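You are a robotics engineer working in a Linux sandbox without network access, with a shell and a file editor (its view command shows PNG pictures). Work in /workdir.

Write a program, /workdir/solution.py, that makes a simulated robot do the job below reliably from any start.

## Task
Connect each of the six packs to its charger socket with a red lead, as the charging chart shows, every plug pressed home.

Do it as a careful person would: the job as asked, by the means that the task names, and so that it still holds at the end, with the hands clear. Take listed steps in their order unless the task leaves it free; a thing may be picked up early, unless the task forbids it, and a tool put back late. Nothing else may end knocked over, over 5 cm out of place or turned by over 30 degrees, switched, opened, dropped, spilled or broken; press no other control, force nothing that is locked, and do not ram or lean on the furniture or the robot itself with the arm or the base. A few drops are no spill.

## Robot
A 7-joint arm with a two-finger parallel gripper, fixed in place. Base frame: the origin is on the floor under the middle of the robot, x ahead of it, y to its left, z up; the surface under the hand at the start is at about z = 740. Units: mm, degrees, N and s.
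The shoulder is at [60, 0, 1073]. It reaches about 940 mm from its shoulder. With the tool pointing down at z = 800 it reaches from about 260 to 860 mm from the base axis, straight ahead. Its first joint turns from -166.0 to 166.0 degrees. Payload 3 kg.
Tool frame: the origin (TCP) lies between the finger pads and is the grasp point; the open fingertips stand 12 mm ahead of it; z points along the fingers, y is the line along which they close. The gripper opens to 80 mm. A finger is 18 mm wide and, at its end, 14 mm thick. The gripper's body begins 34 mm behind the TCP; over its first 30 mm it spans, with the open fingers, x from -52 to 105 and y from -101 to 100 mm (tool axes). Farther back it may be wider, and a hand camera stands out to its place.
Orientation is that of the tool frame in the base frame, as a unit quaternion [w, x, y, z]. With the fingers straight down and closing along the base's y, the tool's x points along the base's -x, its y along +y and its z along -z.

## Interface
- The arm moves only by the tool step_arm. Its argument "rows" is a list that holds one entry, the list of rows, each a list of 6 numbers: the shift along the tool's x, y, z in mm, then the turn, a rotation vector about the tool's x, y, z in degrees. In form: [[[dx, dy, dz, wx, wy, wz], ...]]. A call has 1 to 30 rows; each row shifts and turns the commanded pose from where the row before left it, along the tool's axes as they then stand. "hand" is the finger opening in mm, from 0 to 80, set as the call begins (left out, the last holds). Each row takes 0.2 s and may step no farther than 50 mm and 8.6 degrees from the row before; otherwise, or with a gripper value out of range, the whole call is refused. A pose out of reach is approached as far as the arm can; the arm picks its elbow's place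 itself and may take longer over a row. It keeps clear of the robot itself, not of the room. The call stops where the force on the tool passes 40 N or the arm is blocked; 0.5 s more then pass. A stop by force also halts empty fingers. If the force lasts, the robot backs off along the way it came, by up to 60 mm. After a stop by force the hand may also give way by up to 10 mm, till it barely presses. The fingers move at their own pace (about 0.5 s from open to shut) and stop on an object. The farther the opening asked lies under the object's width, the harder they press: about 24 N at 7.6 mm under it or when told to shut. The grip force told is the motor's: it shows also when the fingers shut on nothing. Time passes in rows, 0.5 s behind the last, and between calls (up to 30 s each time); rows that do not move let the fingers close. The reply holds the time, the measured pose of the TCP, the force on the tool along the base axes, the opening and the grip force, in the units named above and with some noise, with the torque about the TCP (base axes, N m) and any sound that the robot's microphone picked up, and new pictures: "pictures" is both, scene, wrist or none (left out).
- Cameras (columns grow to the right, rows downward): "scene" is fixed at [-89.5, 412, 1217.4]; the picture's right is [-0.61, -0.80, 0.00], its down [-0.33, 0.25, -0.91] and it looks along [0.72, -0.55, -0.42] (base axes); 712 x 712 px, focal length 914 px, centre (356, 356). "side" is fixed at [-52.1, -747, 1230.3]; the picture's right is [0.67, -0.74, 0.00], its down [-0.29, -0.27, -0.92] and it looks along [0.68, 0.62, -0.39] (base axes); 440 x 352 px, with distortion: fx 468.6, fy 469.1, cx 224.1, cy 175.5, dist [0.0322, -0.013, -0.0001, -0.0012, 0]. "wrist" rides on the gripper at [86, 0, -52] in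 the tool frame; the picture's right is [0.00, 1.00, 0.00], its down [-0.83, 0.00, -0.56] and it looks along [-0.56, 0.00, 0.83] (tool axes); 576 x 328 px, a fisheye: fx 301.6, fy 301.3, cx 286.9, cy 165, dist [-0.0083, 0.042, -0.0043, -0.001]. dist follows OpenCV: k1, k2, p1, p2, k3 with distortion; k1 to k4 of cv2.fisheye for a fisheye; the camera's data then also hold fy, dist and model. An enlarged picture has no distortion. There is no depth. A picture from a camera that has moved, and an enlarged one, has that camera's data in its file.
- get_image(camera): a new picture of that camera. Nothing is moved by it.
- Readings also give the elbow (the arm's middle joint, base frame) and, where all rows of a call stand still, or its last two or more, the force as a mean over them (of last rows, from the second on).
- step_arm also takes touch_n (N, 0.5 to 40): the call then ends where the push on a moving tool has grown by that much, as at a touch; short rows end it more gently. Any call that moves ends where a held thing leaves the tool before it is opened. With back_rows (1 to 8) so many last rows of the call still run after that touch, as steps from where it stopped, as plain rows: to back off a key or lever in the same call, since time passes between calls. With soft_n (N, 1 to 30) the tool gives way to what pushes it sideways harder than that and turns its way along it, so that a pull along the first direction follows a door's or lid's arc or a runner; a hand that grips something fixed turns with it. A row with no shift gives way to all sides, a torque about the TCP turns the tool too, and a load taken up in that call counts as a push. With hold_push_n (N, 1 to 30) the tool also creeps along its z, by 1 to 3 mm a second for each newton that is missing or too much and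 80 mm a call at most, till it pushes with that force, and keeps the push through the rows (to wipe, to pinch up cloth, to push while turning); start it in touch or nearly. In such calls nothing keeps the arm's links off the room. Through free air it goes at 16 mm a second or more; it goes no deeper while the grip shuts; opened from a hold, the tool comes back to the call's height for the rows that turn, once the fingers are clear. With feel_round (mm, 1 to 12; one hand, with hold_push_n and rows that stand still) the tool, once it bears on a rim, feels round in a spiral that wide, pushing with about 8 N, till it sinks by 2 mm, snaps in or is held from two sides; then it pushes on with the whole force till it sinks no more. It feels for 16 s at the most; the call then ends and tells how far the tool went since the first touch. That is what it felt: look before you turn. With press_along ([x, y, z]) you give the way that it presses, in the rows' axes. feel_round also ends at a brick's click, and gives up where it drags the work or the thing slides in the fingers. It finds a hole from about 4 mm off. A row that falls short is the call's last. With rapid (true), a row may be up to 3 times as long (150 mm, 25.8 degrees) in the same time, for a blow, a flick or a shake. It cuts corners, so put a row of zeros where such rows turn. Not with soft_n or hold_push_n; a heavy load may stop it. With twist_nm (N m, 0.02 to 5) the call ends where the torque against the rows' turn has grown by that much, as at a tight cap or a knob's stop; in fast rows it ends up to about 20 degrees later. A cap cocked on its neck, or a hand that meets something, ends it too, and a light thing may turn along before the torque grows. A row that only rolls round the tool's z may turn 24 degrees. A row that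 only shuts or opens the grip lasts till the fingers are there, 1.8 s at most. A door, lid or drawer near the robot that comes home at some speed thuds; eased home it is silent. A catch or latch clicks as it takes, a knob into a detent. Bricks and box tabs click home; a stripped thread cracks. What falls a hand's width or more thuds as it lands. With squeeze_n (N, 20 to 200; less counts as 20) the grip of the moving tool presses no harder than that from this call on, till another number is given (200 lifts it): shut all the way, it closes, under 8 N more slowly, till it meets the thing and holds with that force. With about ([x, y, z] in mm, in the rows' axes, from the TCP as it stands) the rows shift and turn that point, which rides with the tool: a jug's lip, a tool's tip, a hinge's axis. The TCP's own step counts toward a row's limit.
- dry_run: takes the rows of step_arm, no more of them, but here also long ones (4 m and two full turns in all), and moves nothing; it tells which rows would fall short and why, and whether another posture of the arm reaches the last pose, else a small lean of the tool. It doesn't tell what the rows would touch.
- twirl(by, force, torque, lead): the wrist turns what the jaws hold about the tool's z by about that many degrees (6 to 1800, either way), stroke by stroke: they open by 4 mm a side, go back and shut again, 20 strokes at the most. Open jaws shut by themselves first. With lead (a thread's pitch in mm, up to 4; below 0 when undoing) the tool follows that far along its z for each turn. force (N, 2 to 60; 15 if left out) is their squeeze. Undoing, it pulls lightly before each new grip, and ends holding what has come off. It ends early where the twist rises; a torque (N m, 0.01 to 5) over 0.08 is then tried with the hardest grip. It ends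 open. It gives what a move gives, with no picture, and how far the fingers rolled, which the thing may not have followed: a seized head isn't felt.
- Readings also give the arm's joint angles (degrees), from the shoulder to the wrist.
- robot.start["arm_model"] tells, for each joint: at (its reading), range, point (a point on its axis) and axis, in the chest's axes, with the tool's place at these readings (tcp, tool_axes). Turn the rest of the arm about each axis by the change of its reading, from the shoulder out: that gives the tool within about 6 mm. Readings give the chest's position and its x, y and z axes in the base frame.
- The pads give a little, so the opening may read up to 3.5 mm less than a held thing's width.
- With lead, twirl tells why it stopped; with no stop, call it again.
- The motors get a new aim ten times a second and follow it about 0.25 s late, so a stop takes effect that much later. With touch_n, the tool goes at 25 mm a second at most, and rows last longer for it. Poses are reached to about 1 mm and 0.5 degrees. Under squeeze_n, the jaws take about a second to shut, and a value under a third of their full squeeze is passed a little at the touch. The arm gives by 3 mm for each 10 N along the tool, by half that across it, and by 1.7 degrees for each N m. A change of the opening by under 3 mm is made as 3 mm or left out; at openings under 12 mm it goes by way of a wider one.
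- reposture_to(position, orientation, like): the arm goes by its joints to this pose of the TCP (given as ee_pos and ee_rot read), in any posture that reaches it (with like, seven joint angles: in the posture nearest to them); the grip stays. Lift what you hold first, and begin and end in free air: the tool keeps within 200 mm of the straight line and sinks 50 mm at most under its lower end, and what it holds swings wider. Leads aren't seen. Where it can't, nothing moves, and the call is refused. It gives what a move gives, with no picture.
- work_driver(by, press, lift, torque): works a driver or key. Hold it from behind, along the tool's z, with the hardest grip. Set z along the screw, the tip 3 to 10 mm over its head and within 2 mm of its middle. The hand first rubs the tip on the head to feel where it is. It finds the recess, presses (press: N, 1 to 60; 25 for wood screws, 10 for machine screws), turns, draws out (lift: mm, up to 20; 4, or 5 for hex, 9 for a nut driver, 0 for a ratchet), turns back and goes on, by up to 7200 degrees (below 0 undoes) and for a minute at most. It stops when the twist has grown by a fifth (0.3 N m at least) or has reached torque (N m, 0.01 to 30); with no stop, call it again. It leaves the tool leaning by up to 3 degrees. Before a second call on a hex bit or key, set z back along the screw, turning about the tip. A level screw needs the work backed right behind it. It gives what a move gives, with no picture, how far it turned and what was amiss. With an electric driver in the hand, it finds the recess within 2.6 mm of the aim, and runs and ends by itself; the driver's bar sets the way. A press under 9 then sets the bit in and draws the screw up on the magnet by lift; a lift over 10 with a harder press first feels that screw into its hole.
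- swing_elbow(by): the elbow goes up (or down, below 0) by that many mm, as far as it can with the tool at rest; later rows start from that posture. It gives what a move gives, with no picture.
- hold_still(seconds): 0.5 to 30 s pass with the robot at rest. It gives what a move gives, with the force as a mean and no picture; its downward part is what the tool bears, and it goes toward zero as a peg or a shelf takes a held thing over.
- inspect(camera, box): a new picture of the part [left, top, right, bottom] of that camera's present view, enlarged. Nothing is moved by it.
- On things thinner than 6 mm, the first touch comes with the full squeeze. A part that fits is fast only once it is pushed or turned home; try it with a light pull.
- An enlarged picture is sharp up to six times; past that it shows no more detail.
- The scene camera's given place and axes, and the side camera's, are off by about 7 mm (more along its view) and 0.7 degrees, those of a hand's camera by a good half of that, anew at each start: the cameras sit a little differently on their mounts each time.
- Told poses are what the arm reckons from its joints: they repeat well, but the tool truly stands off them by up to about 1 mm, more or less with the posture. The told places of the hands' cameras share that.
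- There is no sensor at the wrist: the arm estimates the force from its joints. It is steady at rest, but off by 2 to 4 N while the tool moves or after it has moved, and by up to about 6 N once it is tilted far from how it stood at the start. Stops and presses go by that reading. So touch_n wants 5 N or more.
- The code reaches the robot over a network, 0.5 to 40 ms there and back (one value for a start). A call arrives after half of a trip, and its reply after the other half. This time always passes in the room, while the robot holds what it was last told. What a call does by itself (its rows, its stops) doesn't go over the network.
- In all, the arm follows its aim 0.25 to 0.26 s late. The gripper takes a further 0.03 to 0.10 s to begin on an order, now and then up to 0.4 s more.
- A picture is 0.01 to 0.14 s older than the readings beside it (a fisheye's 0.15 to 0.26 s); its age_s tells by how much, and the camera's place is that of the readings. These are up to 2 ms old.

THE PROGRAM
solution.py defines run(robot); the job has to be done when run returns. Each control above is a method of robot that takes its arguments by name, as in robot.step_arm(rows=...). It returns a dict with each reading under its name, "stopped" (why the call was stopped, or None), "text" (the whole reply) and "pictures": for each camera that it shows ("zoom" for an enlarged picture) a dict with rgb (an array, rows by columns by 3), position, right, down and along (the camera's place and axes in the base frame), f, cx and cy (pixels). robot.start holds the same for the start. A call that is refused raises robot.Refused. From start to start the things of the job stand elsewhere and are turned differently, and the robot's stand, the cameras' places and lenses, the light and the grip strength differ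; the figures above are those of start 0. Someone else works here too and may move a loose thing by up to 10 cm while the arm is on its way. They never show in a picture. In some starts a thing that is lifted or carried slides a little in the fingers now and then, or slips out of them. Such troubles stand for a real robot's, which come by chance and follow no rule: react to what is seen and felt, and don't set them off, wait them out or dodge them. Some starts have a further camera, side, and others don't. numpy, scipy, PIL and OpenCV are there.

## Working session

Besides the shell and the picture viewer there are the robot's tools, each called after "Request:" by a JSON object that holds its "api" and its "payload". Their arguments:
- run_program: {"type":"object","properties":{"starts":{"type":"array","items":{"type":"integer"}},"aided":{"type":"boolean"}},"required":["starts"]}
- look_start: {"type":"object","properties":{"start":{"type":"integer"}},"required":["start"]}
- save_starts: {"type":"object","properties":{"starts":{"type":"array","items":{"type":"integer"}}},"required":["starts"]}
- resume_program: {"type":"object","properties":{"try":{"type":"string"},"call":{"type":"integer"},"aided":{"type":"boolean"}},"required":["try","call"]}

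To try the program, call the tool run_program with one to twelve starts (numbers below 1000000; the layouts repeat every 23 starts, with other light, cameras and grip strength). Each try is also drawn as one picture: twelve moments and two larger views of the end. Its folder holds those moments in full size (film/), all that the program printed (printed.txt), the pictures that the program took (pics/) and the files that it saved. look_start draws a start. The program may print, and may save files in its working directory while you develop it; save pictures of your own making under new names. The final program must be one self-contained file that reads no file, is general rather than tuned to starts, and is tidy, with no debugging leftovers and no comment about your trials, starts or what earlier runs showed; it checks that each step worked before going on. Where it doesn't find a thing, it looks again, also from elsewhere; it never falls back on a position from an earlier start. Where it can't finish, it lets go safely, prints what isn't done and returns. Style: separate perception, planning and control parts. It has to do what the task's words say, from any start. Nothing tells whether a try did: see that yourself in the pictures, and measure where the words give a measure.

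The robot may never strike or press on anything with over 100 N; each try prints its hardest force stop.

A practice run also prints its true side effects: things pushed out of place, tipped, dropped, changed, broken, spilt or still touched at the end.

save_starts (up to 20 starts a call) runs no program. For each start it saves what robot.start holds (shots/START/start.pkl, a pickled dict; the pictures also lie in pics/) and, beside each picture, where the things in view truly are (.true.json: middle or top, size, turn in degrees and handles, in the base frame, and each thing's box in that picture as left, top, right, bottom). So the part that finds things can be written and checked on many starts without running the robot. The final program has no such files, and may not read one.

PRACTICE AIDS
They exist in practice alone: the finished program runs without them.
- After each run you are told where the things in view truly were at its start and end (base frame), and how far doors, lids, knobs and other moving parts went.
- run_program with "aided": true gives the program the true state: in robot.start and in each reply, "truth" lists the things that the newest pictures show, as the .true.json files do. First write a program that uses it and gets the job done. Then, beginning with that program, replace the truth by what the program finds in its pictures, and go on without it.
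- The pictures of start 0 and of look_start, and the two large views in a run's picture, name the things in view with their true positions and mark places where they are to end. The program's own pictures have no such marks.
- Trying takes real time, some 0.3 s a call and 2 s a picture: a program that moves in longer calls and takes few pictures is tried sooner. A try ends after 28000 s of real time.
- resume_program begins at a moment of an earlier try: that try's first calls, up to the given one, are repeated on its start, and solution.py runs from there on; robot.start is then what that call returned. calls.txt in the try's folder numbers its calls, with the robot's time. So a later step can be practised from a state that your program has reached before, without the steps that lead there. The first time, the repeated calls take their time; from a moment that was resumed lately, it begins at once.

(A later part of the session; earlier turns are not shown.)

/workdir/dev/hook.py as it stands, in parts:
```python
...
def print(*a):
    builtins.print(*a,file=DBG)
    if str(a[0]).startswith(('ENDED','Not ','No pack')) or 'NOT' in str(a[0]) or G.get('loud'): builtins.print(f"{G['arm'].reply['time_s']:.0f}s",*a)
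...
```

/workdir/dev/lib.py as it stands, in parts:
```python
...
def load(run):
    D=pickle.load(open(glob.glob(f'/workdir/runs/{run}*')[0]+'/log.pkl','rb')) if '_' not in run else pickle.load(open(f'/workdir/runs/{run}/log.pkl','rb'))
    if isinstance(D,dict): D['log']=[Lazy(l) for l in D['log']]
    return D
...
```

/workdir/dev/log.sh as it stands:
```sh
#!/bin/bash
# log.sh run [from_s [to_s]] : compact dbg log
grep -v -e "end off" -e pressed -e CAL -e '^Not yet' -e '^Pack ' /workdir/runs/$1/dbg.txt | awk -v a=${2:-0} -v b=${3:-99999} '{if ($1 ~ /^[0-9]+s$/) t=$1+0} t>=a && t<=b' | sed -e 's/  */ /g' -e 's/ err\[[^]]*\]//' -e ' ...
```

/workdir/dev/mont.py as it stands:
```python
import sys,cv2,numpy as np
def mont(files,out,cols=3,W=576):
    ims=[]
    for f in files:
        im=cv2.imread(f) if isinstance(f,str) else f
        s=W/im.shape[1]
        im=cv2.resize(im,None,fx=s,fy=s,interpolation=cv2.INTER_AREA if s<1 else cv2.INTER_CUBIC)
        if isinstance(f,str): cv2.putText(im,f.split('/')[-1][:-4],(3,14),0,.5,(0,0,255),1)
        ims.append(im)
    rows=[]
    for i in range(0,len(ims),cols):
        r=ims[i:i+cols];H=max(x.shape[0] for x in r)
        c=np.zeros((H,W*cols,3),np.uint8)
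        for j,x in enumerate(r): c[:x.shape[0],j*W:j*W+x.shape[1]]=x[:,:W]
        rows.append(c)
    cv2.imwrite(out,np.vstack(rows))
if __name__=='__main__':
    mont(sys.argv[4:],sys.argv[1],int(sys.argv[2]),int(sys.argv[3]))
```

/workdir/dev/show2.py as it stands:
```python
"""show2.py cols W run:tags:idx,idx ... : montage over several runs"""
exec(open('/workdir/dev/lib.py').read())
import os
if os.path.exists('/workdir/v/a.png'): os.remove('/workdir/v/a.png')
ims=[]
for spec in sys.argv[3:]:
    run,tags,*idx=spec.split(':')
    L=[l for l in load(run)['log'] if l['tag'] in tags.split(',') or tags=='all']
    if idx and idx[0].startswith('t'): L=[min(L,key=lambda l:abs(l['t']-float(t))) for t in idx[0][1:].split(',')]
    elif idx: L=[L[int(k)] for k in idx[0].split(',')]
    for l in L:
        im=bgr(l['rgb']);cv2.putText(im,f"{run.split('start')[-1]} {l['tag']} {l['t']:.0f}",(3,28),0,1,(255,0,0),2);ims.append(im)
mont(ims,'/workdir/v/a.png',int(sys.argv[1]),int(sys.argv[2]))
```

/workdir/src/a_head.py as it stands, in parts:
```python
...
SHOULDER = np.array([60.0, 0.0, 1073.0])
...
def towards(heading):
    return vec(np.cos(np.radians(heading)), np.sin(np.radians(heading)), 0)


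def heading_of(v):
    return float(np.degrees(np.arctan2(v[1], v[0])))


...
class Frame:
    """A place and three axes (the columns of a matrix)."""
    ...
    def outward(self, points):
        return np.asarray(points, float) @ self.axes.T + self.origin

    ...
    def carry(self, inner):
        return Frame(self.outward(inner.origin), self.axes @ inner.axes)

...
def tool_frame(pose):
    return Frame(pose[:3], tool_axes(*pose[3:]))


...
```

View /workdir/v/a.png

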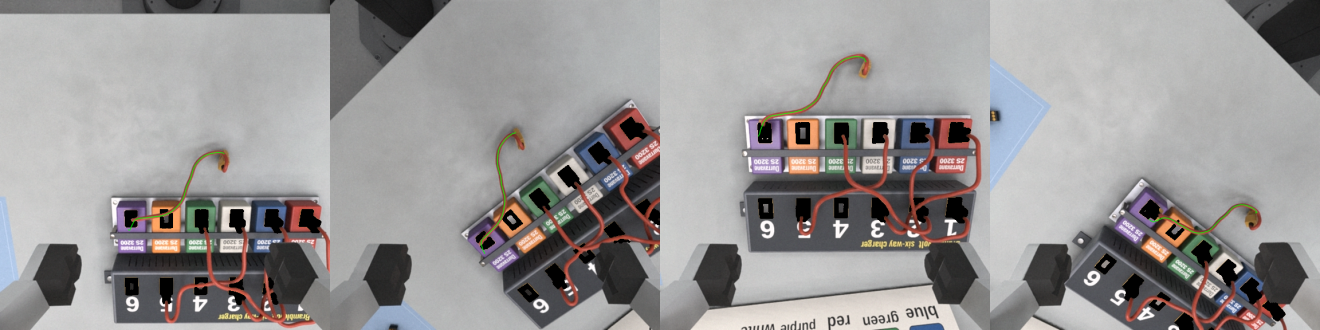

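Request:
{"api": "run_program", "payload": {"starts": [75,84,80,69], "aided": true}}

```text
start 75: the program ran to its end; ended at 1570 s after 1118 calls; force stops 0; side effects: none; picture: runs/055_start75/film.png
truly, at the start (base frame, mm): charging lead middle [592.0, 192.0, 743.0]; yellow plug middle [691.0, 178.0, 745.0], turned -94.0 degrees; yellow plug middle [485.0, 192.0, 745.0], turned -94.0 degrees; charging lead middle [599.0, 235.0, 743.0]; yellow plug middle [702.0, 242.0, 745.0], turned -86.0 degrees; yellow plug middle [497.0, 228.0, 745.0], turned -86.0 degrees; charging lead middle [713.0, 334.0, 743.0]; yellow plug middle [814.0, 354.0, 745.0], turned -79.0 degrees; yellow plug middle [612.0, 314.0, 745.0], turned -79.0 degrees; charging lead middle [562.0, -214.0, 744.0]; yellow plug middle [665.0, -230.0, 749.0], turned -102.0 degrees; yellow plug middle [459.0, -208.0, 745.0], turned -92.0 degrees; charging lead middle [624.0, -232.0, 744.0]; yellow plug middle [727.0, -217.0, 745.0], turned -83.0 degrees; yellow plug middle [520.0, -245.0, 746.0], turned -84.0 degrees; charging lead middle [616.0, -324.0, 743.0]
truly, at the end (base frame, mm): charging lead middle [582.0, -11.0, 827.0]; yellow plug middle [617.0, -68.0, 802.0], turned -179.0 degrees; yellow plug middle [519.0, 32.0, 784.0], turned 1.0 degrees; charging lead middle [566.0, 101.0, 844.0]; yellow plug middle [519.0, 82.0, 784.0], turned -180.0 degrees; yellow plug middle [617.0, 132.0, 802.0], turned 180.0 degrees; charging lead middle [580.0, -77.0, 833.0]; yellow plug middle [617.0, -118.0, 802.0], turned 180.0 degrees; yellow plug middle [519.0, -68.0, 784.0], turned 1.0 degrees; charging lead middle [583.0, 23.0, 824.0]; yellow plug middle [616.0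, 81.0, 802.0], turned -1.0 degrees; yellow plug middle [519.0, -18.0, 784.0], turned 179.0 degrees; charging lead middle [578.0, 82.0, 834.0]; yellow plug middle [617.0, 32.0, 802.0], turned 0.0 degrees; yellow plug middle [519.0, 132.0, 784.0], turned 180.0 degrees; charging lead middle [581.0, -76.0, 830.0]
537s Not yet: the arm was stopped on its way (it fell short).
683s Not yet: the fingers did not shut on what they were meant to.
END 12 {}  p1:0.5/0 p2:0.5/1 p3:0.5/1 p4:0.5/1 p5:0.5/1 c1:0.5/0 c2:0.5/2 c3:0.5/0 c5:0.5/1 c6:0.5/1

start 84: the program ran to its end; ended at 665 s after 528 calls; force stops 0; side effects: none; picture: runs/055_start84/film.png
truly, at the start (base frame, mm): charging lead middle [603.0, 138.0, 743.0]; yellow plug middle [699.0, 120.0, 745.0], turned -93.0 degrees; yellow plug middle [494.0, 132.0, 745.0], turned -93.0 degrees; charging lead middle [550.0, 210.0, 743.0]; yellow plug middle [651.0, 226.0, 745.0], turned -81.0 degrees; yellow plug middle [448.0, 195.0, 745.0], turned -81.0 degrees; charging lead middle [576.0, 283.0, 743.0]; yellow plug middle [678.0, 285.0, 745.0], turned -89.0 degrees; yellow plug middle [472.0, 280.0, 745.0], turned -89.0 degrees; charging lead middle [533.0, -257.0, 747.0]; yellow plug middle [635.0, -246.0, 745.0], turned -84.0 degrees; yellow plug middle [430.0, -266.0, 745.0], turned -84.0 degrees; charging lead middle [648.0, -280.0, 751.0]; yellow plug middle [751.0, -285.0, 745.0], turned -93.0 degrees; yellow plug middle [545.0, -274.0, 745.0], turned -93.0 degrees; charging lead middle [614.0, -347.0, 743.0]
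truly, at the end (base frame, mm): charging lead middle [386.0, -99.0, 743.0]; yellow plug middle [474.0, -50.0, 745.0], turned -45.0 degrees; yellow plug middle [290.0, -133.0, 745.0], turned -88.0 degrees; charging lead middle [583.0, 41.0, 830.0]; yellow plug middle [616.0, -18.0, 802.0], turned -180.0 degrees; yellow plug middle [519.0, 82.0, 784.0], turned 0.0 degrees; charging lead middle [576.0, 283.0, 743.0]; yellow plug middle [678.0, 285.0, 745.0], turned -89.0 degrees; yellow plug middle [472.0, 280.0, 745.0], turned -89.0 degrees; charging lead middle [581.0, -61.0, 832.0]; yellow plug middle [616.0, -118.0, 802.0], turned 0.0 degrees; yellow plug middle [519.0, -18.0, 784.0], turned -179.0 degrees; charging lead middle [648.0, -280.0, 751.0]; yellow plug middle [751.0, -285.0, 745.0], turned -93.0 degrees; yellow plug middle [545.0, -274.0, 745.0], turned -93.0 degrees; charging lead middle [614.0, -347.0, 743.0]
504s Not yet: a place that has to be looked at is out of reach.
512s Not yet: a place that has to be looked at is out of reach.
518s Not yet: a place that has to be looked at is out of reach.
525s Not yet: a place that has to be looked at is out of reach.
531s Not yet: a place that has to be looked at is out of reach.
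538s Not yet: a place that has to be looked at is out of reach.
544s Not yet: a place that has to be looked at is out of reach.
551s Not yet: a place that has to be looked at is out of reach.
557s Not yet: a place that has to be looked at is out of reach.
564s Not yet: a place that has to be looked at is out of reach.
570s Not yet: a place that has to be looked at is out of reach.
577s Not yet: a place that has to be looked at is out of reach.
584s Not yet: a place that has to be looked at is out of reach.
590s Not yet: a place that has to be looked at is out of reach.
596s Not yet: a place that has to be looked at is out of reach.
603s Not yet: a place that has to be looked at is out of reach.
616s Not yet: a place that has to be looked at is out of reach.
630s Not yet: a place that has to be looked at is out of reach.
638s Not yet: a place that has to be looked at is out of reach.
665s Pack 2 from the left, charger socket 1: NOT connected.
665s Pack 4 from the left, charger socket 2: NOT connected.
665s Pack 5 from the left, charger socket 6: NOT connected.
665s Pack 6 from the left, charger socket 4: NOT connected.
END 4 {}  p1:0.4/1 p3:0.4/1 c3:0.4/0 c5:0.4/1

start 80: the program ran to its end; ended at 1518 s after 1091 calls; force stops 1, the hardest at 40 N; side effects: none; picture: runs/055_start80/film.png
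truly, at the start (base frame, mm): charging lead middle [698.0, 170.0, 746.0]; yellow plug middle [786.0, 124.0, 745.0], turned -107.0 degrees; yellow plug middle [589.0, 185.0, 745.0], turned -107.0 degrees; charging lead middle [603.0, 273.0, 743.0]; yellow plug middle [706.0, 284.0, 745.0], turned -84.0 degrees; yellow plug middle [501.0, 262.0, 745.0], turned -84.0 degrees; charging lead middle [707.0, 336.0, 743.0]; yellow plug middle [809.0, 345.0, 745.0], turned -85.0 degrees; yellow plug middle [604.0, 328.0, 745.0], turned -85.0 degrees; charging lead middle [603.0, -201.0, 744.0]; yellow plug middle [706.0, -188.0, 746.0], turned -83.0 degrees; yellow plug middle [500.0, -213.0, 745.0], turned -84.0 degrees; charging lead middle [663.0, -227.0, 744.0]; yellow plug middle [766.0, -232.0, 745.0], turned -92.0 degrees; yellow plug middle [559.0, -217.0, 746.0], turned -97.0 degrees; charging lead middle [638.0, -289.0, 743.0]
truly, at the end (base frame, mm): charging lead middle [613.0, 89.0, 833.0]; yellow plug middle [569.0, 132.0, 784.0], turned -179.0 degrees; yellow plug middle [667.0, 32.0, 802.0], turned -1.0 degrees; charging lead middle [634.0, -10.0, 827.0]; yellow plug middle [667.0, -68.0, 802.0], turned -179.0 degrees; yellow plug middle [570.0, 31.0, 784.0], turned 1.0 degrees; charging lead middle [630.0, -78.0, 833.0]; yellow plug middle [667.0, -118.0, 802.0], turned -180.0 degrees; yellow plug middle [569.0, -68.0, 784.0], turned 1.0 degrees; charging lead middle [605.0, 113.0, 841.0]; yellow plug middle [667.0, 132.0, 802.0], turned -180.0 degrees; yellow plug middle [569.0, 82.0, 784.0], turned -178.0 degrees; charging lead middle [628.0, 24.0, 838.0]; yellow plug middle [666.0, 82.0, 802.0], turned 0.0 degrees; yellow plug middle [569.0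, -18.0, 784.0], turned 179.0 degrees; charging lead middle [630.0, -76.0, 831.0]
END 12 {}  p1:0.9/1 p2:0.9/1 p3:0.9/2 p4:0.9/1 p5:0.9/0 c1:0.9/0 c2:0.9/0 c3:0.9/1 c5:0.9/1 c6:0.9/1

start 69: the program ran to its end; ended at 1372 s after 995 calls; force stops 2, the hardest at 40 N; side effects: none; picture: runs/055_start69/film.png
truly, at the start (base frame, mm): charging lead middle [659.0, 33.0, 754.0]; yellow plug middle [756.0, 3.0, 745.0], turned -104.0 degrees; yellow plug middle [556.0, 52.0, 745.0], turned -104.0 degrees; charging lead middle [640.0, 85.0, 743.0]; yellow plug middle [741.0, 65.0, 745.0], turned -101.0 degrees; yellow plug middle [539.0, 105.0, 745.0], turned -101.0 degrees; charging lead middle [550.0, 155.0, 743.0]; yellow plug middle [652.0, 168.0, 745.0], turned -83.0 degrees; yellow plug middle [447.0, 143.0, 745.0], turned -83.0 degrees; charging lead middle [697.0, -328.0, 744.0]; yellow plug middle [799.0, -318.0, 745.0], turned -85.0 degrees; yellow plug middle [594.0, -335.0, 745.0], turned -85.0 degrees; charging lead middle [562.0, -371.0, 743.0]; yellow plug middle [660.0, -405.0, 745.0], turned -109.0 degrees; yellow plug middle [465.0, -336.0, 745.0], turned -109.0 degrees; charging lead middle [629.0, -461.0, 743.0]
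truly, at the end (base frame, mm): charging lead middle [584.0, -58.0, 832.0]; yellow plug middle [616.0, -118.0, 802.0], turned -180.0 degrees; yellow plug middle [519.0, -18.0, 784.0], turned 1.0 degrees; charging lead middle [566.0, -51.0, 843.0]; yellow plug middle [519.0, -68.0, 784.0], turned 180.0 degrees; yellow plug middle [616.0, -18.0, 802.0], turned -179.0 degrees; charging lead middle [580.0, -227.0, 833.0]; yellow plug middle [617.0, -268.0, 802.0], turned -179.0 degrees; yellow plug middle [519.0, -218.0, 784.0], turned 1.0 degrees; charging lead middle [584.0, -163.0, 828.0]; yellow plug middle [617.0, -218.0, 802.0], turned 1.0 degrees; yellow plug middle [519.0, -118.0, 784.0], turned -179.0 degrees; charging lead middle [583.0, -124.0, 824.0]; yellow plug middle [617.0, -68.0, 802.0], turned -1.0 degrees; yellow plug middle [519.0, -168.0, 784.0], turned 180.0 degrees; charging lead middle [582.0, -225.0, 828.0]
1045s Not yet: the arm was stopped on its way (stopped in row 1: the held thing left the tool; the commanded pose is now the measured one).
END 12 {}  p1:0.6/1 p2:0.6/1 p3:0.6/1 p4:0.6/1 p5:0.6/0 c1:0.6/0 c2:0.6/1 c3:0.6/0 c5:0.6/1 c6:0.6/1
```

```bash
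cd /workdir; dev/log.sh 055_start84 380 520 | cut -c1-330; grep -m3 "out of reach" runs/055_start84/dbg.txt | cut -c1-200; for s in 75 80 69; do echo == $s; dev/log.sh 055_start$s | cut -c1-250; done; grep -h "end off\|crowded" runs/055*/dbg.txt | tr -s ' ' | tr '\n' ';'
```

```text
386s trace 4 45 [-37 253 18] h105 p49 r0
393s plug [-38 252 18] h112 p52 r155 | 400s pick [-41 250 32 133 2 -12] w 15 d42 d73 d85 d85 pk | 452s CHARGER 3 | 477s pick [71 173 14 264 20 0] w 3 | 504s !measure_plug a place that has to be | 512s !measure_plug a place that has to be | 518s !measure_plug a place that has to be
504s TROUBLE in measure_plug a place that has to be looked at is out of reach [-289.7 -201.6  146.4  243.   -20.     0. ] 79.7 
Not yet: a place that has to be looked at is out of reach.
512s TROUBLE in measure_plug a place that has to be looked at is out of reach [-88.6  -0.  280.9 180.   30.    0. ] 79.7 
== 75

42s plug [-59 -214 5] h179 p-1 r-1 | 51s pick [-51 -215 14 172 13 0] w 16
82s plug [-136 120 6] h93 p-0 r177
86s UNWIND failed [14.8, -16.1, -12.7, 163.4, 59.8, 51.6, 42] [-134 110 189 93 46 -0] | 91s pick [-135 110 15 92 46 0] w 16 d41 d87 d87 pk | 130s PACK 4
149s trace 4 45 [-50 -154 14] h-118 p48 r0
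157s plug [-51 -151 16] h-126 p50 r-174 | 165s pick [-50 -151 31 233 6 0] w 16 d41 d75 d81 d86 d87 pk | 222s CHARGER 2
237s plug [-33 185 5] h176 p-1 r0 | 245s pick [-35 185 12 176 1 0] w 16
277s plug [-134 -109 5] h-91 p-1 r-0
282s UNWIND failed [-13.8, -16.8, 16.2, 163.7, -57.2, 52.3, -42] [-134 -100 190 268 46 0] | 287s pick [-134 -100 15 269 46 0] w 16 d47 d74 d88 d88 pk | 336s PACK 3
354s trace 4 45 [-79 139 18] h129 p43 r0
361s plug [-81 136 15] h144 p48 r173
364s UNWIND failed [1.8, -9.3, 16.9, 152.7, 5.2, 36.3, 74] [-66 122 189 119 0 -0] | 369s pick [-66 122 40 119 0 0] w 4
384s DRAWN [-101 127 175 135 0 -0]
399s trace 4 45 [-87 134 19] h132 p50 r0
406s plug [-86 131 18] h142 p59 r169
410s UNWIND failed [6.2, -12.1, 14.8, 155.9, 5.6, 36.1, 47] [-88 131 189 148 0 -0] | 415s pick [-87 131 32 148 0 0] w 16 d41 d74 d80 d83 d85 d86 pk | 480s CHARGER 5
492s UNWIND failed [-9.7, 0.8, -15.9, 141.1, 0.6, 37.9, -43] [-28 -212 190 197 -0 0] | 497s pick [-30 -213 12 197 0 0] w 3
526s UNWIND failed [-39.4, -29.6, 17.7, 170.6, 14.1, 38.5, 93] [-178 -137 190 52 0 -0] | 532s pick [-178 -137 12 52 0 0] w 3
537s STOP go lay_out it fell short [-134 94 270 52 0 -0] [ | 537s !lay_out the arm was stopped on | 565s pick [-158 80 12 165 0 0] w 3
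594s plug [-195 -93 5] h-141 p-1 r180
601s UNWIND failed [-79.3, -81.7, 89.5, 151.8, 39.1, 85.2, -84] [-188 -87 189 218 46 0] | 606s pick [-188 -87 15 218 46 0] w 16 d40 d91 d91 pk | 650s PACK 1
668s trace 4 43 [41 272 17] h92 p44 r0
675s plug [45 274 16] h89 p38 r36 | 683s !pick the fingers did not sh
703s trace 4 44 [60 276 18] h83 p33 r0
710s plug [63 276 15] h81 p32 r32
721s UNWIND failed [-15.5, 23.7, 40.3, 117.6, 12.0, 44.0, -208] [67 271 190 400 8 22] | 726s pick [67 270 26 400 8 22] w 16 d49 d49 d73 d82 d84 d85 d86 pk | 811s CHARGER 3
834s plug [183 235 5] h4 p-1 r176 | 843s pick [174 234 14 376 12 0] w 16
876s plug [-133 -121 5] h-89 p-1 r-180
882s UNWIND failed [-14.7, -17.4, 14.4, 164.4, -60.0, 50.3, -44] [-133 -112 191 270 46 0] | 887s pick [-133 -111 15 270 46 0] w 16 d41 d79 d87 d86 pk | 934s PACK 2
953s trace 4 45 [-60 193 18] h118 p47 r0
960s plug [-62 191 17] h129 p52 r-17
963s UNWIND failed [10.5, -3.9, 13.6, 146.8, 1.8, 37.1, 91] [-51 175 190 111 -0 0] | 968s pick [-51 176 41 111 0 0] w 4
983s DRAWN [-121 149 175 148 0 -0]
998s trace 4 45 [-109 152 21] h149 p51 r0
1004s plug [-107 149 19] h162 p62 r-17
1008s UNWIND failed [12.0, -14.6, 12.8, 158.3, 5.6, 36.0, 27] [-109 148 190 171 0 -0] | 1014s pick [-108 148 33 172 0 0] w 16 d57
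1021s STOP stand_up g it fell short [-119 148 34 172 -29 0][0 -1 -2] 16.0 d58
1030s STOP stand_up g it fell short [-120 147 33 172 -30 0][-2 -1 -1] 16.0 d56
1037s STOP stand_up g it fell short [-119 148 33 172 -30 0][-0 0 12] 16.0 d79 d85 d84 d85 d85 pk | 1090s CHARGER 1
1106s plug [-5 -329 5] h179 p-0 r7  | 1115s pick [2 -329 14 178 12 0] w 16
1149s plug [-142 88 5] h93 p-1 r179  | 1157s pick [-142 78 15 93 46 0] w 16 d42 d87 d87 pk | 1199s PACK 6
1217s trace 4 45 [-61 -246 16] h-119 p48 r0 
1225s plug [-62 -244 17] h-127 p51 r16  | 1232s pick [-52 -228 41 246 0 0] w 4
1248s DRAWN [-141 -150 175 190 -0 0]
1262s trace 4 45 [-123 -174 18] h-152 p58 r0 
1269s plug [-122 -169 19] h-173 p62 r21  | 1279s pick [-123 -166 33 169 0 12] w 16 d60 d85 d86 d86 pk | 1330s CHARGER 4
1352s plug [92 307 5] h-169 p-2 r-1 | 1360s pick [100 308 14 191 13 0] w 16
1391s plug [-136 -119 5] h-91 p-1 r1 | 1400s pick [-136 -109 15 269 46 0] w 16 d42 d83 d90 d90 pk | 1446s PACK 5
1467s trace 4 45 [-44 50 18] h110 p47 r0
1475s plug [-44 48 18] h115 p52 r154 | 1483s pick [-47 46 32 142 0 -12] w 16 d56 d59 d89 d89 pk | 1537s CHARGER 6
1563s CHECK {} 12
END 12 {}
== 80

45s plug [-68 255 6] h-174 p0 r4 | 53s pick [-59 256 14 185 11 0] w 15
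85s plug [-134 -118 6] h-92 p0 r4 | 94s pick [-134 -108 15 268 46 0] w 15 d43 d85 d85 pk | 136s PACK 3
154s trace 4 45 [-52 145 20] h121 p45 r0
161s plug [-52 143 18] h126 p54 r162 | 169s pick [-41 116 53 93 0 0] w 3
184s DRAWN [-95 120 175 135 -0 -0]
199s trace 4 45 [-68 157 17] h114 p33 r0
207s plug [-70 155 15] h123 p39 r166 | 215s pick [-69 150 28 133 16 -12] w 16 d53 d84 d86 d85 px d86 pk | 284s CHARGER 5 | 306s pick [175 173 14 278 20 0] w 3
337s plug [-97 -139 5] h-27 p-0 r178 | 345s pick [-105 -135 14 332 12 0] w 15
377s plug [-133 -118 5] h-88 p-1 r-179 | 386s pick [-134 -108 15 272 46 0] w 16 d41 d86 d86 pk | 428s PACK 1
445s trace 4 45 [112 261 19] h73 p43 r0
452s plug [113 261 18] h72 p48 r89
 crowded 0.0020408163265306124
455s UNWIND failed [41.6, 32.0, -22.6, 97.8, 22.3, 52.2, 95] [113 259 190 93 6 -0] | 461s pick [111 260 32 93 6 0] w 9 d39T d57T d86T d82T pk | 526s CHARGER 3 | 545s pick [-34 -214 14 177 20 0] w 3
574s plug [-170 -82 6] h-164 p-0 r-178 | 582s pick [-162 -80 14 196 12 0] w 15
612s plug [-137 -117 6] h-98 p-3 r180 | 620s pick [-136 -107 15 261 46 0] w 15 d41 d81 d88 d88 pk | 670s PACK 2
688s trace 4 44 [-115 152 22] h146 p27 r0
696s plug [-115 149 16] h153 p40 r-35 | 703s pick [-93 137 37 140 0 0] w 4
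719s DRAWN [-119 150 175 147 0 -0]
734s trace 4 44 [-119 152 22] h139 p27 r0
741s plug [-120 150 17] h146 p37 r-63
745s UNWIND failed [4.0, 1.1, 13.4, 137.9, 13.3, 59.9, 58] [-115 149 190 128 17 12] | 751s pick [-115 149 30 128 17 12] w 9 d51T d80T d86T d88T pk | 804s CHARGER 1
821s plug [-193 134 5] h148 p-1 r-1 | 830s pick [-186 130 14 147 13 0] w 15
860s plug [-134 119 5] h91 p-1 r-2 | 869s pick [-134 109 15 91 46 0] w 15 d43 d87 d86 pk | 910s PACK 4
928s trace 4 45 [-53 -148 17] h-119 p46 r0
936s plug [-53 -145 18] h-125 p53 r-166 | 944s pick [-53 -144 32 227 2 0] w 15 d51 d82 d84 d85 d86 pk | 1001s CHARGER 2
1019s plug [-33 -297 5] h-179 p-1 r-0  | 1029s pick [-25 -297 14 180 13 0] w 15
1054s UNWIND failed [-29.3, -4.4, 23.5, 124.0, -0.8, 84.9, -5] [-85 -55 309 179 25 -0]
1061s plug [-144 89 5] h92 p-0 r180 
1067s UNWIND failed [-19.4, -9.1, 16.2, 155.4, 60.5, 58.8, 39] [-143 80 190 92 45 -0] | 1072s pick [-144 79 15 92 46 0] w 15 d42 d83 d87 d87 pk | 1121s PACK 6
1140s trace 4 45 [-66 -244 17] h-127 p45 r0 
1148s plug [-64 -243 18] h-127 p51 r20  | 1155s pick [-53 -228 40 243 0 0] w 4
1170s DRAWN [-140 -149 175 190 0 0]
1184s trace 4 45 [-126 -163 18] h-169 p55 r0 
1191s plug [-124 -162 19] h-177 p61 r22  | 1199s pick [-125 -159 33 165 0 12] w 15 d59 d87 d88 pk | 1245s CHARGER 4
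1267s plug [34 321 6] h-175 p-2 r0 | 1275s pick [43 321 14 184 13 0] w 15
1306s plug [-134 -117 5] h-92 p-1 r2 | 1314s STOP pick g stopped in row 1: the force on the tool p[-133 -105 15 268 46 0] [-3 -1 1] 16.1 | 1316s pick [-134 -107 15 268 46 0] w 16 d42 d86 d87 pk | 1356s PACK 5
1374s trace 4 45 [-63 44 16] h126 p47 r0
1382s plug [-62 43 18] h127 p50 r160 | 1390s pick [-63 41 31 141 4 -12] w 15 d52 d82 d83 d84 d84 d84 d86 d85 px d87 pk | 1486s CHARGER 6
1512s CHECK {} 12
END 12 {}
== 69

40s plug [-54 -192 5] h161 p-1 r1 | 48s pick [-46 -195 14 160 13 0] w 16
76s plug [-135 118 6] h91 p-1 r4 | 84s pick [-135 108 15 91 46 0] w 16 d38 d88 d88 pk | 124s PACK 4
129s UNWIND failed [-45.1, -10.0, 25.7, 129.7, -4.4, 82.9, -19] [-85 -8 310 180 25 -0]
141s trace 4 44 [-56 -149 21] h-116 p40 r0
149s plug [-57 -146 17] h-126 p51 r-168 | 158s pick [-57 -145 31 226 4 0] w 16 d49 d90 d90 pk | 203s CHARGER 2 | 224s pick [173 -178 12 125 0 0] w 3 | 257s pick [-209 -88 12 195 0 0] w 3
285s plug [-163 -95 5] h-135 p-1 r180 | 294s pick [-156 -89 15 225 46 0] w 15 d40 d91 d92 pk | 335s PACK 3
353s trace 4 44 [-65 146 20] h126 p39 r0
361s plug [-65 146 16] h131 p46 r-10
364s UNWIND failed [-34.2, -12.0, 33.4, 153.9, 11.3, 36.9, 59] [-53 127 189 110 0 0] | 369s pick [-52 128 40 109 0 0] w 3
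385s DRAWN [-100 125 175 135 -0 0]
400s trace 4 45 [-70 140 16] h103 p39 r0
407s plug [-71 139 16] h110 p40 r-26 | 416s pick [-72 135 29 125 15 -12] w 16 d51 d89 d90 d89 pk | 461s CHARGER 5
467s UNWIND failed [-51.0, -8.2, 28.1, 127.9, -6.4, 82.1, -21] [-84 -40 309 180 25 0]
480s plug [37 195 5] h166 p-1 r2 | 489s pick [52 191 12 166 0 0] w 15
513s UNWIND failed [6.6, -7.0, -29.2, 126.6, -12.5, 83.3, -17] [-85 -54 309 180 25 -0]
523s plug [-134 -126 5] h-90 p-1 r-0
528s UNWIND failed [-45.4, -10.2, 15.0, 158.0, -83.5, 36.6, -46] [-136 -116 190 269 46 0] | 534s pick [-134 -116 15 269 46 0] w 16 d40 d86 d85 pk | 575s PACK 1
582s UNWIND failed [-86.9, -35.9, 67.8, 131.4, 20.8, 88.4, -35] [-84 57 309 179 24 -0]
594s trace 4 45 [-60 240 15] h123 p38 r0
601s plug [-61 239 14] h129 p42 r174 | 611s pick [-59 237 28 131 13 0] w 15 d53 d85 d86 pk | 658s CHARGER 3
666s UNWIND failed [79.8, 42.8, -107.3, 128.6, 24.1, 89.8, -45] [-83 8 310 180 25 0]
681s plug [222 207 5] h-11 p-1 r178 | 690s pick [213 209 14 354 13 0] w 16
714s UNWIND failed [-43.7, -6.6, 19.8, 126.8, -8.2, 82.5, -21] [-86 -54 309 180 25 0]
723s plug [-136 -119 5] h-91 p-1 r-179
727s UNWIND failed [-49.4, -11.3, 20.1, 158.6, -80.7, 36.3, -47] [-136 -109 191 268 46 0] | 733s pick [-136 -109 15 268 46 0] w 15 d40 d89 d89 pk | 774s PACK 2
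780s UNWIND failed [-75.1, -20.8, 57.4, 131.4, 7.9, 83.8, -25] [-83 32 309 180 24 0]
792s trace 4 45 [-50 200 18] h116 p44 r0
800s plug [-50 198 17] h123 p51 r-15
803s UNWIND failed [-27.8, -9.5, 34.1, 151.5, 9.6, 36.8, 68] [-41 182 189 109 0 -0] | 809s pick [-40 181 41 110 0 0] w 4
823s DRAWN [-123 150 175 149 0 -0]
838s trace 4 45 [-101 158 18] h152 p56 r0
844s plug [-100 156 18] h162 p63 r-2 | 852s pick [-101 156 32 163 0 0] w 15 d60 d88 d88 pk | 897s CHARGER 1
917s plug [7 -328 5] h-173 p-1 r-10  | 925s pick [16 -327 14 186 13 0] w 15
941s STOP let_go set_down stopped in row 1: the force on t[-136 -108 14 270 12 -0] [0 0 0] 29.6
951s UNWIND failed [-82.0, -10.9, 56.3, 126.5, -2.5, 82.1, -27] [-84 -54 310 179 25 0]
959s plug [-143 91 5] h92 p-1 r-176  | 967s pick [-142 81 15 91 46 0] w 16 d42 d89 d89 pk | 1008s PACK 6
1016s UNWIND failed [-125.9, 21.4, 107.9, 125.1, -25.4, 88.4, -5] [-84 -57 309 180 25 -0]
1028s trace 4 45 [-41 -252 17] h-108 p48 r0 
1036s plug [-42 -249 18] h-113 p54 r21  | 1044s STOP pick g stopped in row 1: the force on the tool p[-34 -234 42 258 0 0] [0 0 2] 6.1 d1] | 1045s !pick the arm was stopped on
1064s trace 4 44 [-39 -251 21] h-103 p47 r0 
1072s plug [-40 -250 18] h-111 p55 r22  | 1081s pick [-42 -248 32 232 0 12] w 15 d54 d82 d85 d86 d86 pk | 1138s CHARGER 4
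1145s UNWIND failed [22.2, -11.9, -38.8, 129.5, -13.4, 84.4, -10] [-85 -8 310 180 24 -0]
1161s plug [-71 286 5] h-173 p-1 r1 | 1170s pick [-62 287 14 186 13 0] w 16
1193s UNWIND failed [9.6, -7.6, -32.2, 126.9, -13.0, 83.2, -17] [-86 -54 309 180 25 -0]
1202s plug [-137 -118 5] h-90 p-1 r-0
1207s UNWIND failed [-52.4, -11.8, 22.9, 158.9, -81.3, 35.2, -47] [-137 -109 191 269 46 0] | 1212s pick [-137 -108 15 269 46 0] w 16 d40 d86 d86 pk | 1252s PACK 5
1258s UNWIND failed [-69.7, -10.6, 45.7, 128.1, -3.2, 81.7, -25] [-85 -41 309 180 24 0]
1270s trace 4 45 [-50 47 21] h114 p45 r0
1278s plug [-50 45 18] h120 p54 r159 | 1287s pick [-52 43 32 134 1 -12] w 15 d40 d82 d87 d86 pk | 1341s CHARGER 6
1366s CHECK {} 12
1372s UNWIND failed [-40.7, -6.3, 16.5, 126.4, -8.4, 82.4, -21] [-84 -57 310 180 25 -0]
END 12 {}
 end off 0.9 0.98; end off 2.0 0.99; end off 0.9 1.00; end off 1.0 0.99; end off 0.2 0.99; end off 0.6 0.99; end off 0.9 0.99; end off 0.6 0.99; end off 0.7 0.98; end off 1.2 1.00; end off 0.7 0.98; end off 0.6 0.98; end off 3.5 0.99; end off 3.6 1.00; end off 0.5 0.99; end off 0.4 0.98; end off 0.4 0.99; end off 0.7 0.98; end off 0.7 0.99; end off 0.6 0.99; end off 0.3 0.99; end off 1.1 1.00; crowded 0.0020408163265306124; end off 1.2 0.97; end off 1.0 0.98; end off 1.0 0.99; end off 0.8 0.99; end off 0.7 0.99; end off 1.1 1.00; end off 0.2 0.97; end off 0.9 1.00; end off 0.9 1.00;
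```

```bash
cd /workdir; python3 dev/show2.py 4 330 055_start75:take_loose_lead:t520,552,585 055_start84:take_loose_lead:t498 055_start69:take_loose_lead:t247,280 055_start80:take_loose_lead:t330,568; python3 - <<'E'
exec(open('/workdir/dev/lib.py').read())
for run in ('055_start69','055_start75'):
    D=load(run);J=D['joints'];fr=Frame(*D['log'][-1]['frame'])
    for i in range(1,len(J)):
        a,b=J[i-1],J[i]
        if b[0]-a[0]>2.5 and abs(a[3][2])>12 and a[1] in('take_loose_lead','finish_lead','check_plugs','run','pick') and run.endswith('69'): print(round(a[0]),a[1],np.round(a[3]),'->',b[1],np.round(b[3]))
    R=[]
    for j in J:
        if j[3][3]>168 and j[0]>35:
            t=fr.carry(tool_frame(j[2]));w=t.outward([0,0,-207])-88*towards(heading_of(t.origin));R.append((round(j[0]),j[1],np.round(j[2]),round(np.linalg.norm(w-SHOULDER)),j[3][3]))
    for r in sorted(R,key=lambda r:-r[4])[:9]: print(*r)
E
```

```text
65 take_loose_lead [-25. -21.  17. 166.  30.  40.  57.] -> take_loose_lead [-20. -12.   9. 132.  -3.  84. -11.]
125 finish_lead [-45.   4.  26. 141.  -6.  35.  76.] -> finish_lead [-45. -10.  26. 130.  -4.  83. -20.]
129 finish_lead [-45. -10.  26. 130.  -4.  83. -20.] -> travel [-40.  16.  21. 105. -15.  92. -15.]
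204 take_loose_lead [ 10.  15. -16. 125.   6.  41.  80.] -> take_loose_lead [  3. -12. -15. 132.  -8.  84.  -8.]
208 take_loose_lead [  3. -12. -15. 132.  -8.  84.  -8.] -> travel [-26.  -5.   8. 130.  -8.  84. -15.]
336 finish_lead [   6.    2.  -21.  142.   -1.   35. -104.] -> finish_lead [  0. -10. -16. 131.  -9.  84. -12.]
340 finish_lead [  0. -10. -16. 131.  -9.  84. -12.] -> travel [-22.   9.  16. 113.  -6.  90.  -4.]
462 take_loose_lead [ -56.   24.   35.  115.  -17.   46. -101.] -> take_loose_lead [-51.  -8.  28. 128.  -6.  82. -22.]
508 take_loose_lead [  18.  -13.  -59.  153.  -21.   35. -113.] -> take_loose_lead [  7.  -7. -29. 127. -12.  83. -18.]
511 take_loose_lead [  7.  -7. -29. 127. -12.  83. -18.] -> travel [-35.  -5.  18. 130.  -7.  84. -15.]
576 finish_lead [ -74.    1.   70.  144.    6.   36. -100.] -> finish_lead [-87. -36.  68. 131.  21.  88. -35.]
579 finish_lead [-87. -36.  68. 131.  21.  88. -35.] -> travel [-16.   9.  20. 114.  -1.  90.   5.]
658 take_loose_lead [  39.   28.  -55.  120.   36.   51. -128.] -> take_loose_lead [  80.   43. -107.  129.   24.   90.  -46.]
662 take_loose_lead [  80.   43. -107.  129.   24.   90.  -46.] -> travel [-32.  -5.  15. 130.  -8.  84. -15.]
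775 finish_lead [ -61.    2.   51.  143.   -1.   36. -100.] -> finish_lead [-75. -21.  57. 131.   8.  84. -26.]
778 finish_lead [-75. -21.  57. 131.   8.  84. -26.] -> travel [-24.   9.  23. 114.  -4.  90.   1.]
898 take_loose_lead [ 71.  47. -77. 122.  54.  59.  54.] -> take_loose_lead [ 100.   30. -117.  132.   16.   87.  -30.]
901 take_loose_lead [ 100.   30. -117.  132.   16.   87.  -30.] -> travel [-24.  -5.   7. 130.  -8.  84. -14.]
946 take_loose_lead [ -67.  -11.   32.  159.  -13.   24. -114.] -> take_loose_lead [-82. -11.  56. 126.  -2.  82. -27.]
949 take_loose_lead [-82. -11.  56. 126.  -2.  82. -27.] -> travel [-38.  -5.  20. 130.  -7.  84. -16.]
1009 finish_lead [-86.  18.  56. 131. -24.  41.  77.] -> finish_lead [-126.   21.  108.  125.  -25.   88.   -6.]
1013 finish_lead [-126.   21.  108.  125.  -25.   88.   -6.] -> travel [-41.  22.  14.  94. -19.  93. -23.]
1139 take_loose_lead [ 28.  22. -44. 122.  17.  42.  64.] -> take_loose_lead [ 22. -12. -39. 130. -13.  84. -10.]
1143 take_loose_lead [ 22. -12. -39. 130. -13.  84. -10.] -> travel [-40.  -6.  23. 130.  -7.  83. -16.]
1188 take_loose_lead [ 12. -13. -52. 156. -44.  31. -92.] -> take_loose_lead [ 10.  -8. -32. 127. -13.  83. -17.]
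1191 take_loose_lead [ 10.  -8. -32. 127. -13.  83. -17.] -> travel [-43.  -6.  26. 130.  -7.  84. -16.]
1253 finish_lead [ -68.   11.   41.  133.   -6.   40. -114.] -> finish_lead [-70. -11.  46. 128.  -3.  82. -25.]
1257 finish_lead [-70. -11.  46. 128.  -3.  82. -25.] -> travel [-42.  14.  28. 108. -13.  92. -10.]
1341 check_plugs [  17.   35.  -50.  108.   36.   56. -140.] -> check_plugs [  66.   42. -103.  125.   23.   87.  -53.]
1345 check_plugs [  66.   42. -103.  125.   23.   87.  -53.] -> travel [-26.   2.  21. 134.   6.  45.  76.]
1368 run [ -45.   11.   19.  123.  -11.   45. -108.] -> run [-41.  -6.  16. 126.  -8.  82. -22.]
421 stand_up [-115.  131.   39.  140.  -30.   -0.] 218 170.1
404 travel [-135.  169.  190.  158.   -0.   -0.] 245 168.4
527 pick [-179. -138.   72.   52.   -0.    0.] 229 171.3
1266 travel [-193. -163.  191.  170.    0.    0.] 231 171.0
561 pick [-158.   81.   72.  166.    0.   -0.] 232 170.7
526 travel [-179. -138.  190.   52.   -0.   -0.] 231 170.6
560 travel [-158.   81.  190.  166.    0.   -0.] 234 170.4
754 stand_up [-112.   21.   39.  225.  -30.    0.] 225 169.4
1001 travel [-179.  145.  195.  187.    0.    0.] 241 169.3
274 travel [-178. -167.  180.  231.    0.    0.] 242 168.6
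619 g [-160.  -95.   31.  264.    3.   -0.] 242 168.5
```

View /workdir/v/a.png

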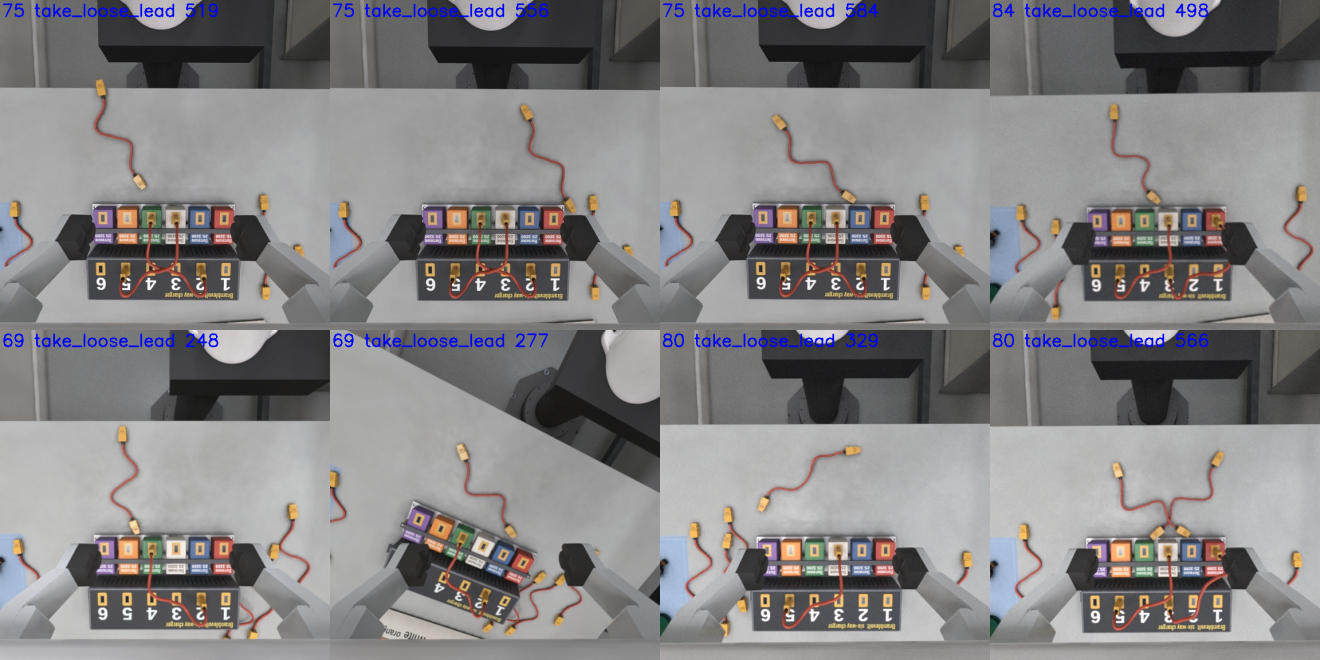

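```bash
cd /workdir; grep -h SWIVEL runs/055*/dbg.txt; python3 - <<'E'
exec(open('/workdir/dev/lib.py').read())
for run,a,b in (('055_start69',610,622),('055_start69',852,862),('055_start75',1013,1024),('055_start75',1279,1290)):
    D=load(run);J=D['joints'];fr=Frame(*D['log'][-1]['frame'])
    for j in J:
        if a<j[0]<b and j[1] in('stand_up','g'):
            t=fr.carry(tool_frame(j[2]));w=t.outward([0,0,-207])-88*towards(heading_of(t.origin));print(round(j[0]),j[1],np.round(j[2]),round(np.linalg.norm(w-SHOULDER)),np.round(j[3]))
    print()
E
```

```text
611 g [-60. 237.  29. 131.  14.  -0.] 362 [ 21.  20.  -7. 146.  36.  25.  28.]
612 stand_up [-60. 237.  50. 131.  14.  -0.] 356 [ 22.  17.  -9. 147.  33.  27.  31.]
615 stand_up [-110.  150.   60.  181.   15.    0.] 323 [ 17.  10. -15. 154.   5.  31.  -3.]
616 g [-110.  150.   60.  181.   15.    0.] 323 [ 17.  10. -15. 154.   5.  32.  -3.]
620 stand_up [-116.  150.   39.  181.  -30.    0.] 189 [ 95.  47. -64. 161. 144.  36. -98.]

852 g [-101.  156.   33.  164.   -0.    0.] 285 [ -3.  15.   3. 161.  -7.   4.  23.]
853 stand_up [-101.  156.   50.  164.   -0.    0.] 280 [ -4.  11.   5. 162.  -6.   7.  22.]
854 stand_up [-110.  150.   60.  168.   15.   -0.] 321 [-16.  10.  15. 155.   1.  30.  10.]
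855 g [-110.  150.   60.  168.   15.   -0.] 321 [-16.  10.  15. 155.   1.  30.  10.]
860 stand_up [-120.  152.   38.  168.  -30.   -0.] 191 [ 95.  47. -60. 158. 150.  26. -88.]

1014 g [-109.  148.   34.  172.    0.   -0.] 309 [ 12.  17.   8. 156. -18.   7.  45.]
1014 stand_up [-109.  148.   50.  172.    0.   -0.] 305 [  9.  13.  11. 157. -15.  10.  43.]
1016 stand_up [-110.  149.   60.  172.   15.    0.] 348 [ -6.  14.  26. 150.   1.  30.  26.]
1017 g [-110.  149.   60.  172.   15.    0.] 348 [ -6.  14.  26. 150.   1.  30.  27.]
1020 stand_up [-120.  149.   41.  172.  -30.    0.] 236 [ 92.  42. -55. 167. -15. -33.  72.]
1021 g [-119.  148.   35.  173.  -30.    0.] 239 [ 86.  39. -47. 166.  -5. -33.  62.]
1023 stand_up [-110.  149.   60.  172.   15.   -0.] 348 [ -5.  14.  25. 150.   2.  30.  26.]

1280 stand_up [-124. -167.   50.  169.    0.   12.] 287 [-28.  13.  -3. 156. -56.  13.  36.]
1282 stand_up [-124. -150.   60.  162.   15.    0.] 338 [-40.  12.  16. 152.  -9.  32.   2.]
1283 g [-124. -150.   60.  162.   15.    0.] 338 [-40.  12.  16. 152.  -9.  32.   2.]
1287 stand_up [-133. -148.   39.  162.  -30.    0.] 201 [-121.   56.   63.  159. -143.   37.   84.]
```

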